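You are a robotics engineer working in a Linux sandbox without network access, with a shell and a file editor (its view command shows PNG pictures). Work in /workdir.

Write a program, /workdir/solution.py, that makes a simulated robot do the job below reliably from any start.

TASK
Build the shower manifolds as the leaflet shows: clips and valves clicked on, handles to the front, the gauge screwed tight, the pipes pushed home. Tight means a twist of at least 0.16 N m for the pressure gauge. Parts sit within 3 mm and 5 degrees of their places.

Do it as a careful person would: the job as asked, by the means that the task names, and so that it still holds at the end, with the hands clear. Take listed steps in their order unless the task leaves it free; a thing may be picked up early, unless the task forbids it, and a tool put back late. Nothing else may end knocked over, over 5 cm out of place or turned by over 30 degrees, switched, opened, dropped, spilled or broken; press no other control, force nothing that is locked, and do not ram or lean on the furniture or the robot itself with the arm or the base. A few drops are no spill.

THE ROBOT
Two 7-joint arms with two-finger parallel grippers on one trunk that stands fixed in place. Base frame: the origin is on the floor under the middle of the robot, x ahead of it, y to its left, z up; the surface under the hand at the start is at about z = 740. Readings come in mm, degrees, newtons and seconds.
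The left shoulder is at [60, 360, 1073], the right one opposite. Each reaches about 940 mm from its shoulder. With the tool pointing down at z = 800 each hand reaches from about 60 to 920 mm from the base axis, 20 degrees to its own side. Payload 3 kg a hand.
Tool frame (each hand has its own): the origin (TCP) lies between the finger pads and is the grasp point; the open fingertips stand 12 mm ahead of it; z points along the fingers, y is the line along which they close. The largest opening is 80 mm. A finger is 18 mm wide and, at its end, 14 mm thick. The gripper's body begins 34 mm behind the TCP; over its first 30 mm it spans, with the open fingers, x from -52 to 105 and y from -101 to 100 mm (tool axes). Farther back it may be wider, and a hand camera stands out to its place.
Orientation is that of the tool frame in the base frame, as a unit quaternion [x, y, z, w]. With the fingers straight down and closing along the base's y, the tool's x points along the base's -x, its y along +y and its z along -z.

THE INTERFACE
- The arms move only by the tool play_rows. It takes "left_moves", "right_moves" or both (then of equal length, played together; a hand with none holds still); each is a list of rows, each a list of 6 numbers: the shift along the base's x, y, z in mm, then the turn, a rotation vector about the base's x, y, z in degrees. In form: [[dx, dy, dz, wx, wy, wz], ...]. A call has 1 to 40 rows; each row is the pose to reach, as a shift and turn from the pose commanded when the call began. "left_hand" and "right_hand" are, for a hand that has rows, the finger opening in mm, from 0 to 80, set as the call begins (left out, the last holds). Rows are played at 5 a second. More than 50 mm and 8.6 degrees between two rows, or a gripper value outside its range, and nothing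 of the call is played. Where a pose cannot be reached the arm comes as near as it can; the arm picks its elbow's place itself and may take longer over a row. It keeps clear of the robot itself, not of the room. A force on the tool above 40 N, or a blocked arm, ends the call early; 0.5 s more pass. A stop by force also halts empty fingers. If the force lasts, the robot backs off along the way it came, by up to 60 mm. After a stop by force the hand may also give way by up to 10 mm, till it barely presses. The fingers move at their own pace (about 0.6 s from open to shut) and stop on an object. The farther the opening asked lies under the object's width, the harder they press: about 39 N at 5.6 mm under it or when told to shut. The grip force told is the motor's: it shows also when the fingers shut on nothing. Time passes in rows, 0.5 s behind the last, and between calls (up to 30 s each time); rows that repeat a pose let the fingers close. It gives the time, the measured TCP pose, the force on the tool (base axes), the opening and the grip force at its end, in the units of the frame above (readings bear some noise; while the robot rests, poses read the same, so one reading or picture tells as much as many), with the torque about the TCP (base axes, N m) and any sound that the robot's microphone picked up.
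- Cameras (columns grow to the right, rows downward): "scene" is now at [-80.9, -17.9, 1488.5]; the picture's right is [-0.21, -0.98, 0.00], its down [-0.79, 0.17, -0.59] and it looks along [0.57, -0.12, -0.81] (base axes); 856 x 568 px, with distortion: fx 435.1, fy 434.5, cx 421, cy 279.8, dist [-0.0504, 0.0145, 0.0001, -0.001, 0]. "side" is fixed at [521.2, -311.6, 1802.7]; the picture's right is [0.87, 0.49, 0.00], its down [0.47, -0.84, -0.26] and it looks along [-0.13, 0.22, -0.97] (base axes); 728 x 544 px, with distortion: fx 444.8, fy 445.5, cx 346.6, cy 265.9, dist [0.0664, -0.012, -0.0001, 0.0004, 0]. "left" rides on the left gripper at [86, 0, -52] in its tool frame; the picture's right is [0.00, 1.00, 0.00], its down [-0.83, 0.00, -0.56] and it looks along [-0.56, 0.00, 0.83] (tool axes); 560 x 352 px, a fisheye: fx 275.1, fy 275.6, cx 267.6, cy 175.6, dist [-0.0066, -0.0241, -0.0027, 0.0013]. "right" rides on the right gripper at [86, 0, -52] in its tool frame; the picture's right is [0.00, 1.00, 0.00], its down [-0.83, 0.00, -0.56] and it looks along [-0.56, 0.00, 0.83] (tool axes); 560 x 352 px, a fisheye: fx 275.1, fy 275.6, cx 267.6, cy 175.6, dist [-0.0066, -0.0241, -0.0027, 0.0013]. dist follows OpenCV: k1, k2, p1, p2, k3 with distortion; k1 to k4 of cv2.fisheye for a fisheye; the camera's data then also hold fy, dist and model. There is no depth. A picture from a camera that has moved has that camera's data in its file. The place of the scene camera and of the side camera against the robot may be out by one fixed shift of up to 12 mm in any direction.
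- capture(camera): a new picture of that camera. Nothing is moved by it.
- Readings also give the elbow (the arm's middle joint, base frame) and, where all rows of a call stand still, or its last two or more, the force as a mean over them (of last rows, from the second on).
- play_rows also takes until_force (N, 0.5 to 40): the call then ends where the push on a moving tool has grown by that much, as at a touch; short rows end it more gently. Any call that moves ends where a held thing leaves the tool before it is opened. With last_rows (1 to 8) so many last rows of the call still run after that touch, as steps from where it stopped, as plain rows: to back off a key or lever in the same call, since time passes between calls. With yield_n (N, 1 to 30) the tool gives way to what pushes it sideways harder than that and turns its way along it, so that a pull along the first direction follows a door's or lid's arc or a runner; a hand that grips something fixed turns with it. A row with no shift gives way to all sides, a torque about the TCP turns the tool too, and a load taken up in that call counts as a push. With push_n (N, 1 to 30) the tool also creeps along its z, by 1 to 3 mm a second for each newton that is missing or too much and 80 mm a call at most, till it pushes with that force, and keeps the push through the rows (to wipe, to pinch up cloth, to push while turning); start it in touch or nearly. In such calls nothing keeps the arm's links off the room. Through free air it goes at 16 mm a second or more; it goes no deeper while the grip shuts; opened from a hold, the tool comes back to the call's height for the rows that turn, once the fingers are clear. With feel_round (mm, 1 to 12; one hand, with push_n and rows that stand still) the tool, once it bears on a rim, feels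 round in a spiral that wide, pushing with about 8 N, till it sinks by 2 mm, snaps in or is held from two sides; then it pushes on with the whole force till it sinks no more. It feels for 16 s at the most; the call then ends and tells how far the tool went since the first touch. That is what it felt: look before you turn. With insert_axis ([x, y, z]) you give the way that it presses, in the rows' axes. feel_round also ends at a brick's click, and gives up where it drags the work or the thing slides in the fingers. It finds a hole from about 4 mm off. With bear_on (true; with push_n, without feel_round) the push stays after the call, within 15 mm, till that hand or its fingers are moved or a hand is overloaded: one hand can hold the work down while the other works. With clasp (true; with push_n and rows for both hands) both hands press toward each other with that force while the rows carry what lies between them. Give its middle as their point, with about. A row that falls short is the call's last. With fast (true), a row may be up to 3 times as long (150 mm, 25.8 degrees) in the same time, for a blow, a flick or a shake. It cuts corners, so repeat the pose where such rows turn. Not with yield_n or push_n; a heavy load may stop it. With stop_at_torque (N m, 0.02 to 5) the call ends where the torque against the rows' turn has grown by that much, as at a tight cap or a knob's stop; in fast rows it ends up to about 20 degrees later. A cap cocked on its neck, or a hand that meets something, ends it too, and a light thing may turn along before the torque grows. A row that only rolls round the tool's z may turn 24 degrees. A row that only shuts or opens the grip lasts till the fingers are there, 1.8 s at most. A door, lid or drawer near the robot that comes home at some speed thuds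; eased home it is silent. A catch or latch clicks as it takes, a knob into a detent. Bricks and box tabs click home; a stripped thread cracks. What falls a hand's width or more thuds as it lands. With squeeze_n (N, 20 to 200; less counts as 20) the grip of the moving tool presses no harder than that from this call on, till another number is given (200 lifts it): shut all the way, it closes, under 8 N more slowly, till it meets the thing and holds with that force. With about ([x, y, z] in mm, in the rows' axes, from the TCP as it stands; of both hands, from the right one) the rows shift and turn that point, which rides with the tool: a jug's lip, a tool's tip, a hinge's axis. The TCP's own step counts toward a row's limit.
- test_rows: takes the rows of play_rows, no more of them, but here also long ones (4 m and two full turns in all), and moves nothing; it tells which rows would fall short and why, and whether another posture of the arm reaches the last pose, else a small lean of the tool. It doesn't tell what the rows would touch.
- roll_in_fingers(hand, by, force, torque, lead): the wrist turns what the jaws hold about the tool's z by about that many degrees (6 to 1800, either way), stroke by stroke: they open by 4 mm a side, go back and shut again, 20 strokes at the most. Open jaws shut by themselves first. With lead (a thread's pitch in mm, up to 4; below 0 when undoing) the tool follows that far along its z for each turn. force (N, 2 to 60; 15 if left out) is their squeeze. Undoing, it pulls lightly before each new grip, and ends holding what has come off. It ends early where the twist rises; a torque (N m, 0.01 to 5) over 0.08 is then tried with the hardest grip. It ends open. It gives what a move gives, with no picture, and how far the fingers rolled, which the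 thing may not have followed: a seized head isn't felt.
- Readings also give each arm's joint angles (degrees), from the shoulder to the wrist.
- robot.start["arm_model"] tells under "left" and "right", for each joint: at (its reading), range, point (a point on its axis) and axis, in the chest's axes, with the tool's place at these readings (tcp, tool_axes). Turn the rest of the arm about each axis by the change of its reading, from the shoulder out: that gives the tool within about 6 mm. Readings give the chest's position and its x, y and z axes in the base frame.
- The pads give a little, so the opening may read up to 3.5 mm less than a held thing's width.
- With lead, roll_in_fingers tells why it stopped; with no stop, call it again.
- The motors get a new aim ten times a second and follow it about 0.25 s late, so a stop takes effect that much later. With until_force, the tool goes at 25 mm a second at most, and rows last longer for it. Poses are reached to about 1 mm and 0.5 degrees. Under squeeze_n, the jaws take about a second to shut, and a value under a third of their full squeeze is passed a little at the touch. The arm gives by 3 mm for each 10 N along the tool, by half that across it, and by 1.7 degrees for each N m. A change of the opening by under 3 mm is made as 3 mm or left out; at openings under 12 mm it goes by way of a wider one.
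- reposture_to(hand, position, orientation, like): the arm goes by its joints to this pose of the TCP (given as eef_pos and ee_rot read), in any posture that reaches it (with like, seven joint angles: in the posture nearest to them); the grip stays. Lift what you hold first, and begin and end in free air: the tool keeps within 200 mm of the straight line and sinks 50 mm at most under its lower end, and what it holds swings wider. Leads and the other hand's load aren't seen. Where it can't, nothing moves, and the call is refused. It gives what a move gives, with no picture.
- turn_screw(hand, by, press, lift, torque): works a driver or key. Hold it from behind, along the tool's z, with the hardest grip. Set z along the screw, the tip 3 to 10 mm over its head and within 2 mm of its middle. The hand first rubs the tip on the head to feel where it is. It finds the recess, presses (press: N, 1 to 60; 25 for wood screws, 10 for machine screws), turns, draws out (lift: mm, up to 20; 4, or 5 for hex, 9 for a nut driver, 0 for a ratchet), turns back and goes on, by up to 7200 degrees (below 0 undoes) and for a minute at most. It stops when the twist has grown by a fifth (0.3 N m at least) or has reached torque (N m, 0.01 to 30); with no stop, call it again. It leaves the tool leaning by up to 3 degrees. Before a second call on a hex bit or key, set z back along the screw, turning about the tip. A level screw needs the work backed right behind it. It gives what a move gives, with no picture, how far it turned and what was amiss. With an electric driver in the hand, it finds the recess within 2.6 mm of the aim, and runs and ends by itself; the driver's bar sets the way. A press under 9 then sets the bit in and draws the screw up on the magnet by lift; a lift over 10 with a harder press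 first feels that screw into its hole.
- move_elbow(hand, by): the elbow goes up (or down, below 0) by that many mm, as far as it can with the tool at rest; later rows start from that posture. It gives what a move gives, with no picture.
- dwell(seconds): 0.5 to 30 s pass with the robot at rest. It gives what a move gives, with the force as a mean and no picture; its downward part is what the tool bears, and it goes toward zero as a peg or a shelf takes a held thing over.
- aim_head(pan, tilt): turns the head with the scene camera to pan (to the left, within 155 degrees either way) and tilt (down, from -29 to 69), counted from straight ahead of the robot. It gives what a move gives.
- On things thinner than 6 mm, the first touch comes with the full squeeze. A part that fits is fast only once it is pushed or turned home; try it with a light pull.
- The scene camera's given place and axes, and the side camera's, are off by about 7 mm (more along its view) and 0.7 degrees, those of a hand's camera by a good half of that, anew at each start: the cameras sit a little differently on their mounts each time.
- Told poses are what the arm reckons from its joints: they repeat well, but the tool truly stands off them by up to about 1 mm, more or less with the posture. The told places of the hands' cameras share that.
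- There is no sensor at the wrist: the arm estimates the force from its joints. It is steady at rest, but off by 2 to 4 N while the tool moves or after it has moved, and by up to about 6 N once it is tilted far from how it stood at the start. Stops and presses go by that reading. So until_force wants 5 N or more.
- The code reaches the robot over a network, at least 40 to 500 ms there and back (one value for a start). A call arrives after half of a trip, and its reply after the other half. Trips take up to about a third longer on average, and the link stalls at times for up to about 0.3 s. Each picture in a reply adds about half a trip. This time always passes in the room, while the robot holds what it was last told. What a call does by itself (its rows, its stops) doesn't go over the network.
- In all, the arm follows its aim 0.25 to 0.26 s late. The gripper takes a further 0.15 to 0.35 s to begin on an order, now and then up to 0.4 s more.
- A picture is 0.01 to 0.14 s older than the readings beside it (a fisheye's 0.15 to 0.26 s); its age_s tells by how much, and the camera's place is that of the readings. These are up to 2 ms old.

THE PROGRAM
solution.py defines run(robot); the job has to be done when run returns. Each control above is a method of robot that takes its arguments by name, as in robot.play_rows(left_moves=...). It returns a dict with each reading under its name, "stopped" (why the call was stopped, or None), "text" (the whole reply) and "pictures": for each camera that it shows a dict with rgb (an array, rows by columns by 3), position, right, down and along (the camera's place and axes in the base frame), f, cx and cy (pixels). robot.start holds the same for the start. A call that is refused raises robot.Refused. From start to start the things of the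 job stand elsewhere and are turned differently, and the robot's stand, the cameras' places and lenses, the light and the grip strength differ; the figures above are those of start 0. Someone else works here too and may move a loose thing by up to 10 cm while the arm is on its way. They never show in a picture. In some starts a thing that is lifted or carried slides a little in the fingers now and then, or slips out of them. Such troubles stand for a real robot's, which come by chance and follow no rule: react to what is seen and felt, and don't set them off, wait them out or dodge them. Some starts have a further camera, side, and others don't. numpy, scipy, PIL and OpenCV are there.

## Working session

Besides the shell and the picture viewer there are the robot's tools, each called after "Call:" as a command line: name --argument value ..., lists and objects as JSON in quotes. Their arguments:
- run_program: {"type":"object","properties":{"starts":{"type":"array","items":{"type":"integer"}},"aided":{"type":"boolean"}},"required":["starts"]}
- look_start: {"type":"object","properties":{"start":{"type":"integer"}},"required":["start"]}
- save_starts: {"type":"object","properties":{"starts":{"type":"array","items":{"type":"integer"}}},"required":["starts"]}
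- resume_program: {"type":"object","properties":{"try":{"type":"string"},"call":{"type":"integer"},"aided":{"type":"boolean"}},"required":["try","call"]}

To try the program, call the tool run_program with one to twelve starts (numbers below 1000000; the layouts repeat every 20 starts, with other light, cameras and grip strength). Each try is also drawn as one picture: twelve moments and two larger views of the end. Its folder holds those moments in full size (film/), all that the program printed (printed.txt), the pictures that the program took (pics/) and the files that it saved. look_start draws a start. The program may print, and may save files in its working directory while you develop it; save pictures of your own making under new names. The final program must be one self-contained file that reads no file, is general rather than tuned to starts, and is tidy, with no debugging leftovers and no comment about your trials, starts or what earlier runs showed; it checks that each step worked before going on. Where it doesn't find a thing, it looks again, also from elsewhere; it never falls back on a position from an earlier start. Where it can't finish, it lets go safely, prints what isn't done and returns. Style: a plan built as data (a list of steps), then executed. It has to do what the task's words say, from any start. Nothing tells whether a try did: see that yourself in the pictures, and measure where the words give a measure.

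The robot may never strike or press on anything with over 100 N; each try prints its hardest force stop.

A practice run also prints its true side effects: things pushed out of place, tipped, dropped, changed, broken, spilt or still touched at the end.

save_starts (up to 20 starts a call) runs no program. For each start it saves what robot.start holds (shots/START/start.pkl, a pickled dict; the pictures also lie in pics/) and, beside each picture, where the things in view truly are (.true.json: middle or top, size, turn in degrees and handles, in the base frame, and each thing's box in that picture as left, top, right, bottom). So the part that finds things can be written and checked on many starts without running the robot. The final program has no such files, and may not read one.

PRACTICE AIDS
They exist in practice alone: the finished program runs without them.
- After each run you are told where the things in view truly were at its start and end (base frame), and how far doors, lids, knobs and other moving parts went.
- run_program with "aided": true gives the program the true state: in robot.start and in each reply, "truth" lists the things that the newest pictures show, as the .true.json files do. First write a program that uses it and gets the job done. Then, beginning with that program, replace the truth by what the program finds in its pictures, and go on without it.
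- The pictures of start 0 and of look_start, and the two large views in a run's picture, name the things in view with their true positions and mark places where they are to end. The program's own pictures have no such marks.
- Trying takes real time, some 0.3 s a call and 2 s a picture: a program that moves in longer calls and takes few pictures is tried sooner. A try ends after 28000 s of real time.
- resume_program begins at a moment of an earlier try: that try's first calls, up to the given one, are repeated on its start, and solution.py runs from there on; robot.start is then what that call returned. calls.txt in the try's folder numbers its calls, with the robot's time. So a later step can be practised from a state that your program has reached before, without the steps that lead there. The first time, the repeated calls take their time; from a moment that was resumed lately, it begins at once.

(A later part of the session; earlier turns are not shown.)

```bash
cd /workdir && cat dev/hooks.py dev/dv.py dev/lg.sh dev/mk.sh dev/ed.py dev/sheet.py dev/all.sh dev/stub.py; ls runs
```

```text
import pickle as _pk, time as _tm
np.set_printoptions(precision=1,suppress=True,linewidth=200)
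_LOG=open('log.txt','w'); _N=[0]
def log(*a): print(*a,file=_LOG,flush=True)
def note_move(a,opt):
    r=a.reply
    extra=[l for l in r['text'].split('\n') if l and not l.startswith(('left_','right_','clock','chest','head','left joints','right joints','stopped in'))]
    log(f"  [{r['clock']:.1f}] {a.side[0].upper()} at {a.pose.t} ypr {rotvec(a.pose.R@DOWN.T)} err {a.reading.t-a.aim.t} F {a.force} T {[round(float(t),2) for t in a.torque]} op {a.opening} g {r[a.side+'_gripper_force']} q {a.joints.round().astype(int)} {opt or ''} {(r['stopped'] or '').replace('; the commanded pose now lies on the row','#').split('#')[0].replace('the force on the tool changed by as much as was asked','FORCE')} {extra or ''}")
def note_view(a,v):
    _N[0]+=1; v.name=f'p{_N[0]:03d}'
    p=dict(v.picture); p['tcp']=a.reading.t; p['R']=a.reading.R; p['open']=a.opening; p['truth']=a.truth; p['mount']=(a.mount.t,a.mount.R); p['side']=a.side
    p['rgb']=None; p['png']=cv2.imencode('.png',v.picture['rgb'])[1]
    _pk.dump(p,open(v.name+'.pkl','wb')); log(f"  [{a.reply['clock']:.1f}] {a.side[0].upper()} picture {v.name} off {v.tool.t-a.goal.t} bias {a.bias}")
class _Count:
    def __init__(s,r,n=0): s.r=r; s.n=n; s.start=r.start; s.Refused=r.Refused
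    def __getattr__(s,k):
        f=getattr(s.r,k)
        def g(*a,**kw):
            s.n+=1; return f(*a,**kw)
        return g
def _freeze(o,memo):
    if isinstance(o,_Count): return ('R',)
    if type(o).__name__=='Step': return ('S',o.name)
    if type(o).__name__ in globals() and hasattr(o,'__dict__') and globals()[type(o).__name__] is type(o):
        if id(o) in memo: return ('M',id(o))
        memo[id(o)]=o
        return ('O',id(o),type(o).__name__,{k:_freeze(v,memo) for k,v in o.__dict__.items() if k not in('reply','views','truth')})
    if isinstance(o,list): return ('L',[_freeze(v,memo) for v in o])
    if isinstance(o,tuple): return ('T',[_freeze(v,memo) for v in o])
    if isinstance(o,dict): return ('D',[(_freeze(k,memo),_freeze(v,memo)) for k,v in o.items()])
    return ('V',o)
def _thaw(f,memo,robot):
    t=f[0]
    if t=='R': return robot
    if t=='S': return next(s for s in PLAN if s.name==f[1])
    if t=='M': return memo[f[1]]
    if t=='O':
        o=memo[f[1]]=object.__new__(globals()[f[2]])
        for k,v in f[3].items(): o.__dict__[k]=_thaw(v,memo,robot)
        return o
    if t=='L': return [_thaw(v,memo,robot) for v in f[1]]
    if t=='T': return tuple(_thaw(v,memo,robot) for v in f[1])
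    if t=='D': return {_thaw(k,memo,robot):_thaw(v,memo,robot) for k,v in f[1]}
    return f[1]
def checkpoint(crew,name):
    import zlib
    n=crew.robot.n; log(f'== checkpoint {name} call {n} picture {_N[0]} real {_tm.time()-_T0:.0f} cpu {_tm.process_time():.0f}')
    open(f'ck_{name}.bin','wb').write(zlib.compress(_pk.dumps((n,_N[0],_freeze(crew,{})))))
_RESUME=None; _T0=_tm.time(); _CK=[0]; _STOP=None
def resumed(robot):
    if not _RESUME: return None
    import zlib,base64
    n,_N[0],f=_pk.loads(zlib.decompress(base64.b64decode(_RESUME))); robot.n=n
    crew=_thaw(f,{},robot)
    for a in crew.arms.values():
        a.reply={'clock':0}
        if f'{a.side}_eef_pos' in robot.start: a.read(robot.start)
    return crew
def dev_start(robot):
    robot=_Count(robot); return resumed(robot) or Crew(robot)
class _Halt(BaseException): pass
def dev_step(crew,step):
    if _STOP and step.name==_STOP: crew.done|={s.name for s in PLAN}; step.action=lambda *a:None
    _CK[0]+=1; checkpoint(crew,f"{_CK[0]}"); log('##',step.name)
import glob,pickle,sys,os
for _f in sorted(glob.glob('/workdir/src/[a-y]_*.py')): exec(compile(open(_f).read(),_f,'exec'))
sys.path.insert(0,'/workdir/dev')
from sheet import sheet,rd
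np.set_printoptions(precision=2,suppress=True,linewidth=170)
def ld(run,name,mount=None):
    p=rd(f'/workdir/runs/{run}/{name}.pkl'); v=View(p,mount); v.tool=Pose(p['tcp'],p['R']); v.opening=p['open']; v.truth=p.get('truth'); return v
def overlay(v,solids,others=(),s=3,pose=None,crop=True,g=0.8,pad=15,size=None):
    pose=pose or v.pose
    idx,u,_,px,n,inner=outline(v,solids,list(others)+v.blockers,pose,step=2.5)
    im=(255*(v.rgb/255)**g).astype(np.uint8)
    x0,y0,x1,y1=0,0,im.shape[1],im.shape[0]
    if crop and len(px):
        x0,y0=np.maximum(px.min(0)-pad,0).astype(int); x1,y1=(px.max(0)+pad).astype(int)
    im=im[y0:y1,x0:x1]
    if size: s=min(size/im.shape[0],size/im.shape[1])
    im=cv2.resize(im,None,fx=s,fy=s,interpolation=cv2.INTER_CUBIC)
    for q in px: cv2.circle(im,tuple((((q-[x0,y0])+0.5)*s*16-8).astype(int)),18,(0,255,0),-1,cv2.LINE_AA,4)
    return np.ascontiguousarray(im[::-1,::-1]) if v.fisheye else im
def onz(v,uv,z):
    d=v.rays(np.array(uv,float)); return v.pose.t+d*((z-v.pose.t[2])/d[...,2])[...,None]
def ortho(v,x0,x1,y0,y1,z,s=1.0):
    X,Y=np.meshgrid(np.arange(x1,x0,-1/s),np.arange(y1,y0,-1/s),indexing='ij')
    return v.sample(v.project(np.stack([X,Y,np.full_like(X,z)],-1))).astype(np.uint8)
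NOM=Pose((86,0,-52),Rotation.from_matrix(np.array([[0,1,0],[-0.8268,0,-0.5625],[-0.5625,0,0.8268]]).T).as_matrix())
_ld=ld
def ld(run,name,mount=None):
    v=_ld(run,name,mount); v.read=v.tool; v.tool=v.told@NOM.inv(); return v
log=print
_ld2=ld
def ld(run,name,mount=None):
    p=rd(f'/workdir/runs/{run}/{name}.pkl')
    if mount is None and 'mount' in p: mount=Pose(*p['mount'])
    v=_ld2(run,name,mount); v.blockers=placed(hand_solids(v.opening,1.5)[:5],v.tool); v.name=name; return v
def ldbench(run):
    d=pickle.load(open(f'/workdir/runs/{run}/bench.pkl','rb')); b=Bench(Pose(*d['plate'])); b.trays={k:Pose(*p) for k,p in d['trays'].items()}; b.clutter=d['clutter']; return b
def lds(run,*ns): return [ld(run,f'p{n:03d}') for n in ns]
def ldck(run,n):
    import zlib
    g=globals()
    if '_thaw' not in g:
        src=open('/workdir/dev/hooks.py').read(); i=src.index('def _thaw'); j=src.index('def checkpoint')
        exec(src[i:j],g); z=open('/workdir/src/z_plan.py').read(); exec(z[:z.index('def run(')],g)
    return _thaw(pickle.loads(zlib.decompress(open(f'/workdir/runs/{run}/ck_{n}.bin','rb').read()))[2],{},None)
def diag(v,solids,others=(),size=560,pad=14,g=0.8):
    idx,u,_,px,n,inner=outline(v,solids,list(others)+v.blockers,v.pose)
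    im=(255*(v.rgb/255)**g).astype(np.uint8)
    if len(px)<2: return cv2.resize(im,(size,size*352//560))
    off,w=find_borders(v,px,n,inner,2)
    x0,y0=np.maximum(px.min(0)-pad,0).astype(int); x1,y1=(px.max(0)+pad).astype(int)
    im=im[y0:y1,x0:x1]; s=min(size/im.shape[0],size/im.shape[1])
    im=cv2.resize(im,None,fx=s,fy=s,interpolation=cv2.INTER_CUBIC)
    P=lambda q:tuple((((q-[x0,y0])+0.5)*s*16-8).astype(int))
    for q,nn,o,ww in zip(px,n,off,w):
        c=(255,0,0) if ww<=0.25 else (0,255,0) if abs(o)<1.1 else (255,200,0)
        cv2.circle(im,P(q),28,c,-1,cv2.LINE_AA,4); cv2.line(im,P(q),P(q+o*nn),c,1,cv2.LINE_AA,4)
    return np.ascontiguousarray(im[::-1,::-1])
#!/bin/bash
# lg.sh run [from] [to]: summary log (no moves);  M=1 with moves
sed -n "/${2:-.}/,/${3:-NEVERMATCH}/p" /workdir/runs/$1/log.txt | { if [ -z "$M" ]; then grep -vE '^  \[[0-9.]+\] [LR] at' | sed -E 's/^  \[[0-9.]+\] ([LR]) picture (p[0-9]+).*/\1\2/' ; else sed -E 's/ T \[[^]]*\]//; s/ off .*bias.*//'; fi; } | sed -E 's/ +/ /g; s/\[ /[/g; s/ \]/]/g; s/-0\.([] ])/0\1/g; s/([0-9])\.([] ])/\1\2/g' | cut -c1-${W:-150} | awk '/^[LR]p[0-9]+$/{printf "%s ",$0;next}{print}'
#!/bin/bash
# mk.sh [experiment|-] [run checkpoint]: dev build;  STOP='step name' ends before that step
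cd /workdir
{ cat src/[a-y]_*.py; cat dev/hooks.py; cat src/z_*.py; if [ -n "$1" ] && [ "$1" != "-" ]; then cat dev/$1.py; fi
if [ -n "$STOP" ]; then echo "_STOP='$STOP'"; fi
if [ -n "$2" ]; then echo "_RESUME='$(base64 -w0 runs/$2/ck_$3.bin)'"; grep "checkpoint $3 " runs/$2/log.txt >&2; fi; } > solution.py
python3 -m py_compile solution.py && wc -l solution.py
def sub(f,a,b,n=1):
    f='/workdir/src/'+f; s=open(f).read(); assert a in s,(f,a); open(f,'w').write(s.replace(a,b) if n==0 else s.replace(a,b,n))
def cut(f,a,b,new):
    f='/workdir/src/'+f; s=open(f).read(); i=s.index(a); j=s.index(b,i) if b else len(s); open(f,'w').write(s[:i]+new+s[j:])
import sys,pickle,numpy as np,cv2
from PIL import Image
def sheet(ims,cols,out,s=1.0):
    ims=[cv2.resize(i,None,fx=s,fy=s,interpolation=cv2.INTER_CUBIC) for i in ims]
    h=max(i.shape[0] for i in ims); w=max(i.shape[1] for i in ims)
    W=np.zeros((h*((len(ims)+cols-1)//cols),w*cols,3),np.uint8)
    for k,i in enumerate(ims):
        if i.ndim==2: i=np.dstack([i]*3)
        W[k//cols*h:k//cols*h+i.shape[0],k%cols*w:k%cols*w+i.shape[1]]=i
    Image.fromarray(W).save(out)
def rd(f):
    p=pickle.load(open(f,'rb'))
    if isinstance(p,dict) and p.get('png') is not None: p['rgb']=cv2.imdecode(p['png'],1)
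    return p
if __name__=='__main__':
    d,cols,s=sys.argv[1],int(sys.argv[2]),float(sys.argv[3])
    ims=[]
    for n in sys.argv[4:]:
        p=rd(f'{d}/{n}.pkl'); im=p['rgb']
        if p['model']=='fisheye': im=im[::-1,::-1]
        ims.append(np.ascontiguousarray(im))
    sheet(ims,cols,'/workdir/v/a.png',s)
#!/bin/bash
# all.sh seed troubles layouts...
export OMP_NUM_THREADS=1 OPENBLAS_NUM_THREADS=1; s=$1; t=$2; shift; shift
printf '%s\n' "$@" | xargs -P2 -I{} sh -c "timeout 400 python3 /workdir/dev/stub.py {} $s $t 2>&1 | tail -${TAIL:-8} | cut -c1-200 > /tmp/stub_out_{}; cat /tmp/stub_out_{}"
"""offline stand-in: python3 dev/stub.py LAYOUT [seed] [troubles]"""
import sys,os,json,glob,pickle,time
n=int(sys.argv[1]); seed=int(sys.argv[2]) if len(sys.argv)>2 else 0; TR=float(sys.argv[3]) if len(sys.argv)>3 else 0
d=f'/tmp/stub/{n}_{seed}'; os.makedirs(d,exist_ok=True); os.chdir(d)
for f in glob.glob('*.pkl'): os.remove(f)
for f in sorted(glob.glob('/workdir/src/[a-y]_*.py'))+['/workdir/dev/hooks.py','/workdir/src/z_plan.py']: exec(compile(open(f).read(),f,'exec'))
cv2.setNumThreads(1)
rng=np.random.default_rng(seed+100*n)
RGB=dict(pale=(205,205,205),red=(140,35,35),blue=(45,65,130),brass=(150,115,35),copper=(165,90,55),white=(205,205,205),grey=(130,135,140),black=(25,25,28),wood=(175,145,100),hole=(20,15,20),cloth=(170,85,45),unseen=(120,100,50),hand=(150,150,152))
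def recol(S,c): return [Solid(s.round,c if s.colour=='unseen' else s.colour,s.pose,s.half) for s in S]
class Refused(Exception): pass
class Sim:
    Refused=Refused
    def __init__(s):
        st=s.start=pickle.load(open(f'/workdir/shots/{n}/start.pkl','rb'))
        T={}
        for f in glob.glob(f'/workdir/shots/{n}/pics/*.true.json'):
            for t in json.load(open(f))['things']: T[(t['name'],tuple(t['centre']))]=t
        T=list(T.values()); g=lambda k:[t for t in T if k in t['name']]
        p=g('pipe')[0]; yaw=p['yaw']+90; R=turn(yaw*EZ); c=np.mean([t['centre'] for t in g('blue pipe')],0)-R@vec(45,0,45)
        right=Pose(c,R); h=g('hot man')[0]; R=turn(h['yaw']*EZ); left=Pose(vec(*h['centre'])-R@vec(-7,75.5,33),R)
        plate,_=spot_plate([View(st['pictures']['scene'])],(500,-50),(350,550),746)
        plate=level((*((left.t+right.t)/2+plate.R@vec(17,5,0))[:2]*0.3+0.7*plate.t[:2],746),heading(plate.R[:,0]))
        b=s.b=Bench(plate); b.trays=dict(left=left,right=right); s.snapped=set()
        for t in T:
            k=next(k for k in SOLIDS if k in t['name']); col='white' if k=='clip' else 'red' if t['name'][:3] in('hot','red') else 'blue'
            if t['tilt']<20: R=turn((t['yaw']+(0 if k=='manifold' else 90))*EZ)
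            elif k=='clip': R=turn((t['yaw']+90)*EZ)@RESTS[k][1][0].R
            else: R=turn((t['yaw']+180)*EZ)@RESTS[k][1][0].R
            P=POINTS[k]; q=Part(k,col,Pose(vec(*t['centre'])-R@((P.min(0)+P.max(0))/2),R)); q.pose.t[2]+=(757.4 if k=='manifold' else 752)-q.points[:,2].min(); b.loose.append(q)
        b.loose.append(Part('gauge','black',Pose(right((-30,-75,0)))))
        s.fixed=[box('wood',(-165,165),(-115,115),(-12,0)).at(p) for p in (left,right)]+placed([box("wood",(x-5,x+5),(-30,105),(0,RAIL)) for x in(-56,84)],left)+placed([rod("wood",5.5,(0,13),2,(x,y,0)) for x,y in PEGS],right)+recol(placed(PLATE,plate),'grey')
        heap=[rod('cloth',r,(-12,z),2,(265,-70,0)).at(left) for r,z in((62,45),(40,70))]; s.fixed+=heap; b.clutter=surface_points(heap,8)
        s.kin={k:Kinematics(st,k) for k in('left','right')}
        for k in s.kin.values(): k.range[2]=(-45,45)
        s.pose={k:Pose(st[k+'_eef_pos'],Rotation.from_quat(st[k+'_ee_rot']).as_matrix()) for k in s.kin}
        s.q={k:np.array(st[k+'_joint angles']) for k in s.kin}; s.op={k:80.0 for k in s.kin}; s.held={k:None for k in s.kin}
        s.mount={k:Pose().nudged(rng.normal(size=6)*vec(2,2,2,.2,.2,.2)) for k in s.kin}; s.clock=0; s.heard=False; s.rays={}; s.hits=set(); s.calls=0
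    def reply(s,stopped=None,**kw):
        s.calls+=1; r=dict(stopped=stopped,text='heard: snap' if s.heard else '',clock=s.clock,pictures={},**kw); s.heard=False
        for k,p in s.pose.items():
            r.update({k+'_eef_pos':p.t+rng.normal(size=3)*.2,k+'_ee_rot':Rotation.from_matrix(p.R).as_quat(),k+'_force':[0,0,0],k+'_wrist_torque':[0,0,0],k+'_joint angles':s.q[k],k+'_opening':round(s.op[k],1),k+'_gripper_force':0})
        return r
    def capture(s,camera):
        s.clock+=.3; pic=dict(s.start['pictures'][camera])
        if camera!='scene':
            told=s.pose[camera]@CAMERA; pic.update(position=told.t,right=told.R[:,0],down=told.R[:,1],along=told.R[:,2]); v=View(pic,s.mount[camera]); H,W=v.rgb.shape[:2]
            if camera not in s.rays: s.rays[camera]=v.rays(np.stack(np.meshgrid(np.arange(W),np.arange(H)),-1).reshape(-1,2))@v.pose.R
            rays=s.rays[camera]@v.pose.R.T; o='left' if camera=='right' else 'right'
            S=s.fixed+[x for p in s.b.loose for x in p.solids]+recol(placed(pad_solids(s.op[camera]),s.pose[camera]),'hand')+recol(placed(hand_solids(s.op[camera])[4:5],s.pose[camera]),'hand')+recol(placed(hand_solids(s.op[o]),s.pose[o]),'hand')
            S=[x for x in S if (x.pose.t-v.pose.t)@v.pose.R[:,2]>-np.linalg.norm(x.half)]
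            dep,idx=cast(S,v.pose.t,rays); pal=np.array([RGB[x.colour] for x in S]+[(100,80,72)],np.float32)
            im=pal[idx]
            for i,x in enumerate(S):
                if x.colour=='pale' and (idx==i).any(): im[idx==i]*=(0.72+x.normals(v.pose.t+rays[idx==i]*dep[idx==i][:,None])@vec(.1,.05,.28))[:,None]
            pic['rgb']=np.clip(cv2.GaussianBlur(im.reshape(H,W,3),(0,0),.8)+rng.normal(size=(H,W,3))*2,0,255).astype(np.uint8)
        r=s.reply(); r['pictures']={camera:pic}; return r
    def aim_head(s,**k): return s.reply()
    def rows(s,kw):
        k='left' if 'left_moves' in kw else 'right'; assert 1<=len(kw[k+'_moves'])<=40
        return k,[s.pose[k].nudged(np.array(r,float)) for r in kw[k+'_moves']]
    def test_rows(s,**kw):
        k,P=s.rows(kw); q=s.q[k]
        for p in P:
            q2=s.kin[k].solve(p,1.0)
            if q2 is None or abs(q2[6]-q[6])>120: return dict(text='falls short')
            q=q2
        return dict(text='ok')
    def reposture_to(s,hand,position,orientation,like):
        p=Pose(position,Rotation.from_quat(orientation).as_matrix()); q=s.kin[hand].solve(p,1.0)
        if q is None: raise Refused('no')
        s.put(hand,p); s.q[hand]=q; s.clock+=4; return s.reply()
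    def put(s,k,p):
        s.pose[k]=p
        if s.held[k]: s.held[k][0].pose=p@s.held[k][1]
    def seat_of(s,part,pose):
        for st in PLAN:
            if st.sort==part.sort and (not st.base or st.base in s.b.mounted):
                off=min((s.b.seat(st).inv()@pose@g for g in GUISES[part.kind]),key=lambda p:p.gap(Pose())[1])
                if np.hypot(*off.t[:2])<7 and -5<off.t[2]<32 and off.R[2,2]>.98: return st,off
        return None,None
    def blocked(s,k,p,force):
        if s.held[k]:
            part,g=s.held[k][:2]; pose=p@g
            if pose.t[2]>=part.pose.t[2]: return False
            st,off=s.seat_of(part,pose)
            if st:
                h=off.t[2]; e=abs(off.t[1]) if part.kind=='manifold' else np.hypot(*off.t[:2]); m=JOINTS[part.kind].mouth
                if h<m and s.seat_of(part,part.pose)[1] is not None and s.seat_of(part,part.pose)[1].t[2]>=m and e>.9: return True
                need={'valve':20 if h<5 else 8 if h<13 else 0,'clip':15 if h<1.3 else 0,'gauge':99 if h<7 else 0}.get(part.kind,0)
                if need>force or h<-.3: return True
                if need>=15 and part not in s.snapped: s.snapped.add(part); s.heard=True
                return False
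            P=pose(POINTS[part.kind]); return (P[:,2]-s.b.floor(P)).min()<0
        if s.op[k]<3:
            for part in s.b.mounted.values():
                top=part.pose((0,0,POINTS[part.kind][:,2].max())); tip=p((0,0,12))
                if np.hypot(*(top-tip)[:2])<8 and tip[2]<top[2] and part.kind!='manifold' and top[2]-tip[2]<6:
                    st,off=s.seat_of(part,part.pose)
                    if force>=20 and part not in s.snapped: part.pose=part.pose.shifted(-off.t[2]*EZ); s.snapped.add(part); s.heard=True
                    return True
        return False
    def collide(s,k):
        o='left' if k=='right' else 'right'; mine=s.held[k] and s.held[k][0]
        hand=outfit(s.pose[k],s.op[k]); things=[(str(p),p.points) for p in s.b.loose if p is not mine and np.linalg.norm(p.middle-s.pose[k].t)<330]+[('fixed',s.b.obstacles(*s.b.loose))]
        if np.linalg.norm(s.pose[o].t-s.pose[k].t)<300: things.append(('hand',surface_points(outfit(s.pose[o],s.op[o]),8)))
        free=mine and not s.seat_of(mine,mine.pose)[0]
        for name,P in things:
            gap=Space(s.b,P).room(hand,2)
            if free and name!='hand': gap=min(gap,clearance(P,mine.solids,2)+3)
            if gap<-.7 and not(s.op[k]<3 and gap>-5) and (name,s.calls) not in s.hits: s.hits.add((name,s.calls)); log('!! COLLISION',k,name,round(gap,1),s.pose[k].t); print('COLLISION',k,name,round(gap,1))
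    def fall(s,part,scatter):
        if scatter:
            for _ in range(200):
                r=RESTS[part.kind][0 if part.kind=='manifold' else rng.integers(len(RESTS[part.kind])) if part.kind in('clip','gauge') else 1][0]
                xy=part.middle+rng.normal(size=3)*scatter*(1+_/50); z=float(s.b.floor(xy)); pose=level((*xy[:2],z),rng.uniform(0,360))@r; P=pose(POINTS[part.kind])
                if s.b.floor(P).max()<=z and clearance(P,s.b.solids(part)+s.fixed[2:15]+s.fixed[-2:],5)>3: part.pose=pose; return
        P=part.points; part.pose=part.pose.shifted(-(P[:,2]-s.b.floor(P)).min()*EZ)
    def grip(s,k,w):
        o='left' if k=='right' else 'right'
        if s.held[k] and w>s.op[k]:
            part=s.held[k][0]; s.held[k]=None
            if not(s.held[o] and s.held[o][0] is part):
                st,off=s.seat_of(part,part.pose)
                if st and off.t[2]<JOINTS[part.kind].mouth-1:
                    z=0 if part in s.snapped or part.kind in('manifold','pipe') else 1.3 if part.kind=='clip' else off.t[2]
                    part.pose=s.b.seat(st)@level((off.t[0]*(part.kind=='manifold'),0,z),heading(off.R[:,0])*(part.kind=='valve')); s.b.mounted[st.name]=part
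                else: s.fall(part,0)
        if not s.held[k] and w<s.op[k]:
            for part in s.b.loose:
                P=s.pose[k].inv()(part.points); P=P[(abs(P[:,0])<9)&(P[:,2]>-7)&(P[:,2]<10)&(abs(P[:,1])<s.op[k]/2+1)]
                if len(P) and np.ptp(P[:,1])>w:
                    part.pose=part.pose.shifted(-s.pose[k].R[:,1]*(P[:,1].min()+P[:,1].max())/2); s.held[k]=[part,s.pose[k].inv()@part.pose]; s.op[k]=np.ptp(P[:,1])-.4; return
        if not s.held[k]: s.op[k]=w
    def play_rows(s,**kw):
        k,P=s.rows(kw); s.clock+=1.1; force=kw.get('until_force') or kw.get('push_n') or 40; o='left' if k=='right' else 'right'
        if k+'_hand' in kw: s.grip(k,kw[k+'_hand'])
        if 'feel_round' in kw:
            st,off=s.seat_of(s.held[k][0],s.held[k][0].pose)
            if st and np.hypot(*off.t[:2])<4: s.put(k,s.pose[k].shifted(-s.b.seat(st).R@vec(*off.t[:2],0))); P=[s.pose[k].shifted(-z*EZ) for z in range(1,30)]
        if TR and not s.held[k] and len(P)>5 and s.clock>110 and rng.random()<TR*.04:
            c=[p for p in s.b.loose if p not in s.b.mounted.values() and p.kind!='manifold' and not(s.held[o] and s.held[o][0] is p)]
            if c:
                part=min(c,key=lambda p:np.linalg.norm(p.middle-P[-1].t))
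                for _ in range(50):
                    pose=part.pose.nudged(vec(*rng.uniform(-70,70,2),0,0,0,rng.uniform(-30,30))); Q=pose(POINTS[part.kind])
                    if np.ptp(s.b.floor(Q))==0 and clearance(Q,s.b.solids(part)+s.fixed[2:15]+s.fixed[-2:],5)>4: part.pose=pose; s.fall(part,0); log('!! MOVED',part,part.middle); print('MOVED',part); break
        last=s.pose[k]
        for p in P:
            d,a=p.gap(last); assert d<=50 and (a<=8.6 or (a<=24 and d<1)),(d,a); s.clock+=.2
            q=s.kin[k].solve(p,1.0)
            if q is None: log('!! SHORT'); return s.reply()
            s.q[k]=q; m=int(d/(.4 if force<40 else 14))+1
            for i in range(1,m+1):
                pi=last.nudged(np.concatenate([p.t-last.t,rotvec(p.R@last.R.T)])*i/m)
                if s.blocked(k,pi,force): return s.reply('force' if 'push_n' not in kw else None)
                s.put(k,pi)
            if d>.5 or a>.5: s.collide(k)
            last=p
            if TR and s.held[k] and not s.held[o] and d>20:
                u=rng.random()
                if u<TR*.006: x=vec(rng.normal()*2,0,rng.uniform(1,5),0,rng.normal()*5,0); s.held[k][1]=Pose().nudged(x)@s.held[k][1]; log('!! SLID',x); print('SLID',s.held[k][0])
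                elif u<TR*.009: part=s.held[k][0]; s.held[k]=None; s.op[k]=0; s.fall(part,40); log('!! DROPPED',part,part.middle,part.pose.R[2]); print('DROPPED',part,part.pose.R[2]); return s.reply('left the tool')
        return s.reply()
    def roll_in_fingers(s,hand,**kw):
        s.grip(hand,0); part=s.held[hand][0]; st,off=s.seat_of(part,part.pose); dz=min(off.t[2],4); s.put(hand,s.pose[hand].shifted(-dz*EZ)); s.grip(hand,74); s.clock+=10+15*dz
        return s.reply('the twist rose' if dz<4 else None,**{'fingers rolled':dz*240})
class B2(Bench):
    def parts(s,*w): return [p for p in s.loose if p not in w]
sim=Sim(); sim.b.__class__=B2; t0=time.time()
_nv=note_view
if not os.environ.get('PICS'): note_view=lambda a,v:None
run(sim)
bad=[st.name for st in PLAN if st.sort and (st.name not in sim.b.mounted or (JOINTS[st.sort[0]].clicks and sim.b.mounted[st.name] not in sim.snapped))]
L=open('log.txt').read()
print(f'layout {n} seed {seed}: bad {bad} sim {sim.clock:.0f} calls {sim.calls} real {time.time()-t0:.0f} aside {L.count("way ASIDE")} meet {L.count("  meet ")} felt {L.count("  felt")} repost {L.count("reposture")}')
002_start0
003_start0
004_start15
004_start7
005_start0
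006_start0
007_start10
007_start3
008_start10
008_start3
009_start10
010_start10
011_start10
012_start10
013_start10
014_start24
014_start35
015_start24
015_start27
015_start32
015_start35
```

```bash
cd /workdir && dev/lg.sh 015_start35 'red valve 2' 'red pipe 1' | head -80; dev/lg.sh 015_start27 'valve' 'NEVER' | head -90
```

```text
## red valve 2
 way mount red valve 60 right right [502.8 -385.9 783.3] [606.2 -60.8 788.1] None
Rp052  pick red valve 0.86 [0.1 0.4 -0.2] [-0.5 -0.2 1.3] hold [0 0 58] [68.9 166.3 0] 11
Rp053  grip 0.85 [0.5 -0.1 0.4] [0 0.2 2.8]
 loose 0.85 [0.8 -0.1 0.6] [0 0.8 3.1]
 base 0.7 142 [0.3 1.7 0 0]
 touch 10.9
 pushed -1.3 1
Rp054  base 0.75 95 [0.5 1.7 0 0]
 sits red valve 2 0.84 [0 -0.4 -1.4] [-0.3 -0.1 -0.2]
== checkpoint 11 call 232 picture 54 real 960 cpu 22
## blue valve 1
 way mount blue valve 1 right right [426 -463.7 783.1] [496.1 -5.4 788.3] None
Rp055  pick blue valve 0.85 [0 -0.3 -0.2] [0.1 -0.4 0.1] hold [0 0 58] [46.6 -173.9 0] 0
Rp056  grip 0.93 [0 -0.2 0] [0.1 0.1 -0.2]
 loose 0.91 [0.1 -0.3 0.7] [0.1 1.2 0.2]
 base 0.77 279 [0.4 0.4 0 -0.1]
 touch 11.3
 pushed -0.8 1
Rp057  base 0.82 246 [0.5 0.5 0 -0.1]
 sits blue valve 1 0.87 [-0.2 -0.4 0.9] [-0.2 -0.5 0.1]
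== checkpoint 12 call 246 picture 57 real 1023 cpu 23
## blue valve 2
 way mount blue valve 4 right right [420.1 -314.4 783.5] [496.2 -60.4 788.3] None
Rp058  pick blue valve 0.85 [-0.2 0.1 -0.1] [-0.1 -0.4 1.4] hold [0 0 58] [46.6 -173.9 0] 0
Rp059  grip 0.92 [0 -0.1 0.3] [0 0.1 -0.1]
 loose 0.9 [0 -0.1 1.3] [0.1 1.5 0.5]
 base 0.74 211 [0.6 0.4 -0.1 -0.1]
 touch 11.0
 pushed -0.1 1
Rp060  base 0.7 176 [0.1 -0.1 -0.1 -0.1]
 sits blue valve 2 0.84 [-0.4 -0.5 1.2] [-0.4 -0.3 0.2]
== checkpoint 13 call 260 picture 60 real 1080 cpu 23
## blue valve 3
 way ASIDE blue valve 39 right right [426.2 -423.3 764.2] [443.1 -390.6 765.5] None
Rp061  pick blue valve 0.8 [0.3 -0.7 0] [0.1 -0.1 -0.3] hold [0.1 1.5 32] [-4.4 -125.2 125.2] 6
Rp062  grip 0.87 [-0.2 -0.7 -0.7] [-0.1 1.2 0.2]
 loose 0.93 [0.2 -0.9 -1] [-0.2 1.5 0.3]
 way mount blue valve 129 right left [459.1 -418.4 764.8] [496.3 -115.4 788.2] [470 -112.6 877.5]
Rp063  pick blue valve 0.77 [-0.7 0.6 -0.1] [0.2 -0.1 -0.2] hold [0.1 -0.3 4] [-82.3 59.8 82.3] 12
Rp064  grip 0.51 [-0.6 0.1 -0.6] [-1.5 0 0]
 loose 0.8 [-10 -0.1 4.3] [0 23.6 0.1]
Lp065  meet 0.16 [-1.6 0.5 -0.8] [-0.3 0.6 0]
!! TROUBLE blue valve 3 the left hand does not see the blue valve in the other
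 test right right hand would fall short: row 3, 4, 5 (row 3: joint 1 at its end (1 is at the shoulder); short by 9.0 mm and 2.0 degrees; another postu
 test right right hand would fall short: row 4, 5, 6 (row 4: joint 1, 6 at its end (1 is at the shoulder); short by 72.0 mm and 16.0 degrees; another 
!! TROUBLE blue valve 3 the right arm cannot change its posture (it found no way there; nothing moved)
Rp066  grip 0.62 [-0.1 0 0.1] [0 0 0]
 loose 0.72 [-4.9 -0.1 2.6] [0 12.3 0]
== checkpoint 14 call 297 picture 66 real 1215 cpu 26
## blue valve 3
 way mount blue valve 175 right left [472.7 177.4 764.8] [496.3 -115.4 788.2] [470 -110.1 875.3]
 test right right hand would fall short: row 1, 2, 3 (row 1: joint 1, 2 at its end (1 is at the shoulder); short by 6.0 mm and 12.0 degrees; another p
 test right right hand would fall short: row 5, 6, 7, 8 (row 5: joint 1 at its end (1 is at the shoulder); short by 5.0 mm and 15.0 degrees; another p
Rp067  pick blue valve 0.23 [3.1 -7.8 -0.1] [0 0 -5.2] hold [0.6 -1.8 4] [-92.4 67.2 74.8] 22
!! TROUBLE blue valve 3 the blue valve is not where it was
Lp068 Lp069 Lp070  found blue valve [478.9 167.9 764.6] [0.3 1 0] 0.89
== checkpoint 15 call 314 picture 70 real 1259 cpu 28
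## blue valve 3
 way mount blue valve 127 left right [478.9 167.9 764.6] [496.3 -115.4 788.2] [470 112.7 877.6]
Lp071  pick blue valve 0.71 [0.8 -0.7 0] [0.1 0 -0.3] hold [0.2 0.5 4] [82.2 59.7 -82.4] 12
Lp072  grip 0.75 [-0.2 0 0] [0.1 0.3 -0.2]
 loose 0.76 [-4.8 -0.1 2.5] [0 21.8 0]
Rp073  meet 0.95 [1.1 -0.1 -4.2] [-0.1 0.5 -1.5]
Rp074  grip 0.85 [1 -0.2 -0.7] [0 1.8 2]
 loose 0.85 [1 -0.2 -0.4] [0 2.3 2.2]
 base 0.64 104 [0 -0.2 -0.1 0]
 touch -2.3
 pushed -2.9 0
Rp075  base 0.69 71 [0.2 -0.6 0 0]
 sits blue valve 3 0.8 [-1.7 -0.7 0.8] [-0.4 0.3 1.8]
Lp076  base 0.73 122 [-0.2 -0.3 0 0]
 sits blue valve 3 0.81 [-1.1 0 1.2] [0 -0.4 2]
== checkpoint 16 call 348 picture 76 real 1378 cpu 29
## red pipe 1
 sits red valve 2 0.92 [-0.9 0.1 -0.2] [0.6 0.1 0.7]
 base 0.88 155 [0 -0.5 0 0]
 sits blue valve 1 0.92 [-0.3 -0.2 -0.7] [-0.3 0.2 -0.4]
 base 0.88 155 [0 -0.5 0 0]
 sits blue valve 2 0.85 [-0.2 -0.1 -0.2] [-0.3 0 -1]
 found blue valve [320.9 -403.4 765.1] [0.3 1 0] 0.9
 found gauge [385.4 -534.4 782] [0 0 1] 0.91
 found blue pipe [457.7 -383.4 797] [0 0 1] 0.99
 found red pipe [532.5 -382.2 797.2] [0 0 1] 0.98
 found blue pipe [459 -458.3 797.1] [0 0 1] 0.99
 found red pipe [533.7 -457 797.3] [0 0 1] 0.98
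 found red valve [382.8 -384.9 783.5] [0 0 1] 0.87
 found blue valve [305.9 -535.9 783.3] [0 0 1] 0.85
 found blue pipe [460.3 -533 797.1] [0 0 1] 1.0
 found red valve [384 -493.7 764.5] [0.3 1 0] 0.8
 found blue valve [304.4 -461.3 783.7] [0 0 1] 0.8
 found clip [427.3 116.7 759.1] [0 1 0] 0.87
 found clip [348.2 129.8 759] [0 1 0] 0.89
 found clip [569.6 124 769.8] [0 0 1] 0.9
 found clip [485.2 139.8 759.3] [0 1 0] 0.88
 found red manifold [464.4 281.1 773.8] [0 0 1] 0.85
 found blue manifold [464.7 200.1 773.3] [0 0 1] 0.8
== checkpoint 2 call 61 picture 19 real 120 cpu 10
## hot manifold
 way mount red manifold 5 left left [464.4 281.1 773.8] [503.9 -108.7 760.2] None
Lp020  pick red manifold 0.85 [0 -0.2 -0.2] [-0.1 0 0] hold [-14 0 19] [0 180 0] 0
Lp021  grip 0.46 [0.3 0 1.8] [0 -1 0.2]
 loose 0.67 [-0.4 0.1 6] [0 -0.5 -0.1]
 base 0.95 260 [-0.4 -0.3 -0.4 0]
Lp022  grip 0.61 [-0.1 0 0.1] [0 0 0]
 loose 0.6 [-0.2 0 0.2] [0 0 -0.1]
 base 0.95 266 [-0.2 -0.5 -0.3 -0.1]
 touch 0.6
Lp023  base 0.94 363 [-0.2 -0.3 -0.1 -0.1]
 sits hot manifold 0.76 [0.5 0.1 -0.7] [0.1 -0.1 -0.1]
== checkpoint 3 call 77 picture 23 real 160 cpu 12
## cold manifold
 way mount blue manifold 6 left left [464.7 200.1 773.3] [393.9 -108.8 760.2] None
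Lp024  pick blue manifold 0.82 [0.2 -0.5 -0.1] [0.2 -0.1 -0.1] hold [-14 0 19] [0 180 0] 0
Lp025  grip 0.77 [0.6 0 -0.4] [0 0.1 -0.2]
 loose 0.77 [0.8 0 -0.4] [0 0.2 -0.2]
 base 0.85 158 [0 0 -0.1 0]
 touch 0.1
Lp026  base 0.87 276 [0 -0.2 -0.2 0]
 sits cold manifold 0.79 [1 0.3 -0.2] [0.1 -0.2 -0.1]
== checkpoint 4 call 90 picture 26 real 199 cpu 14
## cold left clip
 way mount clip 122 left right [348.2 129.8 759] [393.9 -16.8 761.3] [470 -77.3 857.5]
Lp027  pick clip 0.76 [0 -1.2 -0.5] [0.1 -0.1 -0.3] hold [0 6.1 3] [69.3 69.3 -69.3] 6
Lp028  grip 0.76 [-0.3 0.1 -0.5] [-0.2 0.1 -0.1]
 loose 0.84 [-0.5 0.1 -0.9] [-0.2 1.2 -0.1]
Rp029  meet 0.81 [-0.1 0.6 -1.3] [1.4 0.3 0.5]
Rp030  grip 0.9 [-0.6 -0.1 -0.5] [0 1.9 -0.1]
 loose 0.9 [-0.5 -0.1 -0.4] [0 2.2 -0.1]
 base 0.91 338 [0 0.2 0.1 0]
 touch 0.9
 pushed -0.4 1
Rp031  base 0.9 304 [-0.2 0.2 -0.1 0]
 sits cold left clip 0.94 [-0.1 0.1 -0.4] [-0.8 0.1 0]
== checkpoint 5 call 116 picture 31 real 274 cpu 16
## hot left clip
 way mount clip 132 left right [485.2 139.8 759.3] [503.9 -16.7 761.3] [470 -77.3 857.5]
Lp032  pick clip 0.92 [-1.1 -1.1 -0.4] [0.2 -0.3 0.2] hold [0 6.2 3] [69.2 69.2 -69.3] 6
Lp033  grip 0.86 [0 0 -0.2] [-0.5 0.2 0.1]
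 loose 0.87 [0 0 -0.6] [-0.7 1.4 0.2]
Rp034  meet 0.84 [0.3 -0.4 -1.2] [-0.1 0.5 0.5]
Rp035  grip 0.93 [-0.7 -0.2 -0.6] [0.1 0.4 -0.2]
 loose 0.94 [-0.7 -0.2 -0.6] [0.1 0.5 -0.1]
 base 0.93 331 [-0.1 0.3 0.2 0]
 touch 0.8
 pushed -0.5 1
Rp036  base 0.94 280 [-0.3 -0.1 0 0]
 sits hot left clip 0.93 [0.1 0.3 -0.6] [-0.6 -0.4 -1]
== checkpoint 6 call 144 picture 36 real 369 cpu 18
## cold right clip
 way ASIDE clip 52 left left [427.3 116.7 759.1] [443.7 143.9 759.5] None
Lp037  pick clip 0.74 [0.3 0.3 0.1] [-0.1 0.1 -0.2] hold [0 6 27.4] [-0.3 -127.1 127.1] 16
Lp038  grip 0.75 [0.4 -0.4 -0.4] [0 2.5 -0.4]
 loose 0.9 [0.9 -0.4 1.1] [0 5.9 -0.5]
 way mount clip 123 left right [434.7 128.3 759.5] [394 -200.8 760.7] [470 -77.3 857.4]
Lp039  pick clip 0.78 [-0.6 -1.3 -0.6] [0.2 0 -1] hold [0 5.7 3] [69.3 69.3 -69.3] 6
Lp040  grip 0.8 [-0.4 0 -0.2] [-0.8 0.1 0.1]
 loose 0.81 [-0.7 0.1 -0.5] [-0.7 1.1 0.2]
Rp041  meet 0.84 [0.4 0.9 -0.8] [1.1 -0.2 0]
Rp042  grip 0.98 [1.2 -0.1 1.8] [0 1.7 -0.1]
 loose 0.98 [1.2 -0.1 1.8] [0 2 -0.1]
 base 0.89 292 [-0.1 0.1 0.6 0]
 touch 0.9
 pushed -0.3 1
Rp043  base 0.91 278 [-0.2 0.1 0.5 0]
 sits cold right clip 1.0 [0.1 -0.3 -0.2] [-1.4 -0.2 -0.1]
== checkpoint 7 call 184 picture 43 real 517 cpu 22
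## hot right clip
 way ASIDE clip 13 left left [569.6 124 769.8] [539.7 128.3 751.9] None
Lp044  pick clip 0.54 [-0.5 -0.3 0.1] [0.1 -0.1 -0.2] hold [0 0 26] [0 -179.8 0] 5
```

View /workdir/start0/pics/000_scene.png

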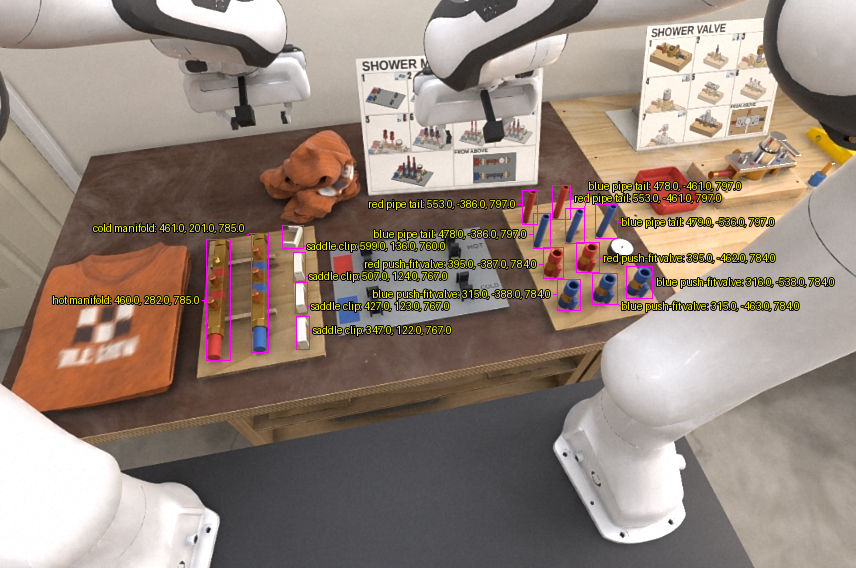

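```bash
cd /workdir && dev/lg.sh 015_start27 '## red valve 2' '## blue valve 1' | head -70; python3 dev/sheet.py runs/015_start35 3 1.0 p061 p063 p064 p065 p071 p073
```

```text
## red valve 2
 way mount red valve 157 right left [384 -493.7 764.5] [503.9 -109.3 788.2] [470 -22.5 907.4]
Rp055  pick red valve 0.58 [-0.3 -0.2 -0.2] [0 0.1 -0.2] hold [0.3 -0.9 4] [-82.8 60.2 81.9] 12
Rp056  grip 0.4 [-0.8 0 -1] [-4.7 -0.2 0]
 loose 0.86 [-10 -0.2 4.7] [0 22.4 0.1]
Lp057  meet 0.09 [-0.5 -6.4 -1.6] [-5.1 -0.7 -0.5]
!! TROUBLE red valve 2 the left hand does not see the red valve in the other
Rp058  grip 0.71 [0.2 0 -0.1] [0 0 0]
 loose 0.71 [1.8 0 -1.3] [0 1.5 0]
== checkpoint 11 call 266 picture 58 real 1060 cpu 27
## red valve 2
 way mount red valve 140 left right [419.7 128.3 764.8] [503.9 -109.3 788.2] [466.9 110.3 845.7]
Lp059  pick red valve 0.66 [-9.5 -5.5 0.1] [0.3 -0.1 -8.2] hold [0.1 0.3 4] [82.3 59.8 -82.3] 12
Lp060  grip 0.57 [-0.7 0 -0.4] [-1.8 0.2 0]
 loose 0.81 [-7.7 0 3.9] [0 22.5 0]
Rp061  meet 0.37 [-0.8 0.4 -1.3] [-3.1 -3 0.7]
!! TROUBLE red valve 2 the fingers missed the red valve
Lp062  grip 0.47 [0.1 0 0.1] [0 0 0]
 loose 0.51 [1.8 0 -0.3] [0 -9.7 0]
Lp063 Lp064 Lp065 == checkpoint 12 call 301 picture 65 real 1167 cpu 29
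## red valve 2
 way mount red valve 176 right left [464.7 128.3 764.8] [503.9 -109.3 788.2] [470 -106 942.5]
Rp066  pick red valve 0.78 [-1.5 2.7 -0.2] [0.1 0.3 5.2] hold [0.1 0.3 4] [82.3 59.8 -82.3] 12
Rp067  grip 0.52 [-0.1 0 -0.2] [0 0.1 0]
 loose 0.75 [-5.4 -0.2 2.4] [0 28 0.1]
Lp068  meet 0.07 [1 0.7 0.6] [0.1 0.4 0]
!! TROUBLE red valve 2 the left hand does not see the red valve in the other
Rp069  grip 0.74 [0.1 0 0.1] [0 0 0]
 loose 0.78 [2.3 0 -1] [0 -7.3 -0.1]
== checkpoint 13 call 324 picture 69 real 1267 cpu 30
## red valve 2
 way mount red valve 140 left right [419.7 128.3 764.8] [503.9 -109.3 788.2] [476 107 903.7]
Lp070  pick red valve 0.62 [0.9 -4.2 -0.1] [0.2 0 4.8] hold [0.1 -0.3 4] [-82.3 59.8 82.3] 12
Lp071  grip 0.42 [-0.6 0 -0.7] [0.5 0.1 -0.1]
 loose 0.83 [-14.4 -0.1 6.7] [0 32.2 0]
Rp072  meet 0.05 [0.1 2 1.5] [-0.3 0 0]
!! TROUBLE red valve 2 the right hand does not see the red valve in the other
Lp073  grip 0.66 [0 0 -0.2] [0 0 0]
 loose 0.72 [4.7 0 -2.5] [0 -8.7 0]
== checkpoint 14 call 347 picture 73 real 1356 cpu 33
## red valve 2
 way mount red valve 176 right left [464.7 128.3 764.8] [503.9 -109.3 788.2] [470 -22.6 907.5]
Rp074  pick red valve 0.71 [1.4 0.1 -0.1] [-0.1 0 0.1] hold [0.1 -0.3 4] [-82.3 59.8 82.3] 12
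Rp075  grip 0.43 [-0.3 0 -0.4] [0.2 0.2 -0.1]
 loose 0.82 [-10.3 -0.2 5.2] [0 21.7 0.1]
Lp076  meet 0.36 [-0.3 -5 -0.3] [0 -2.6 -0.5]
!! TROUBLE red valve 2 the fingers missed the red valve
Rp077  grip 0.65 [0.3 0 0.3] [0 0 0]
 loose 0.73 [-0.7 0 0.4] [0 12.1 0]
```

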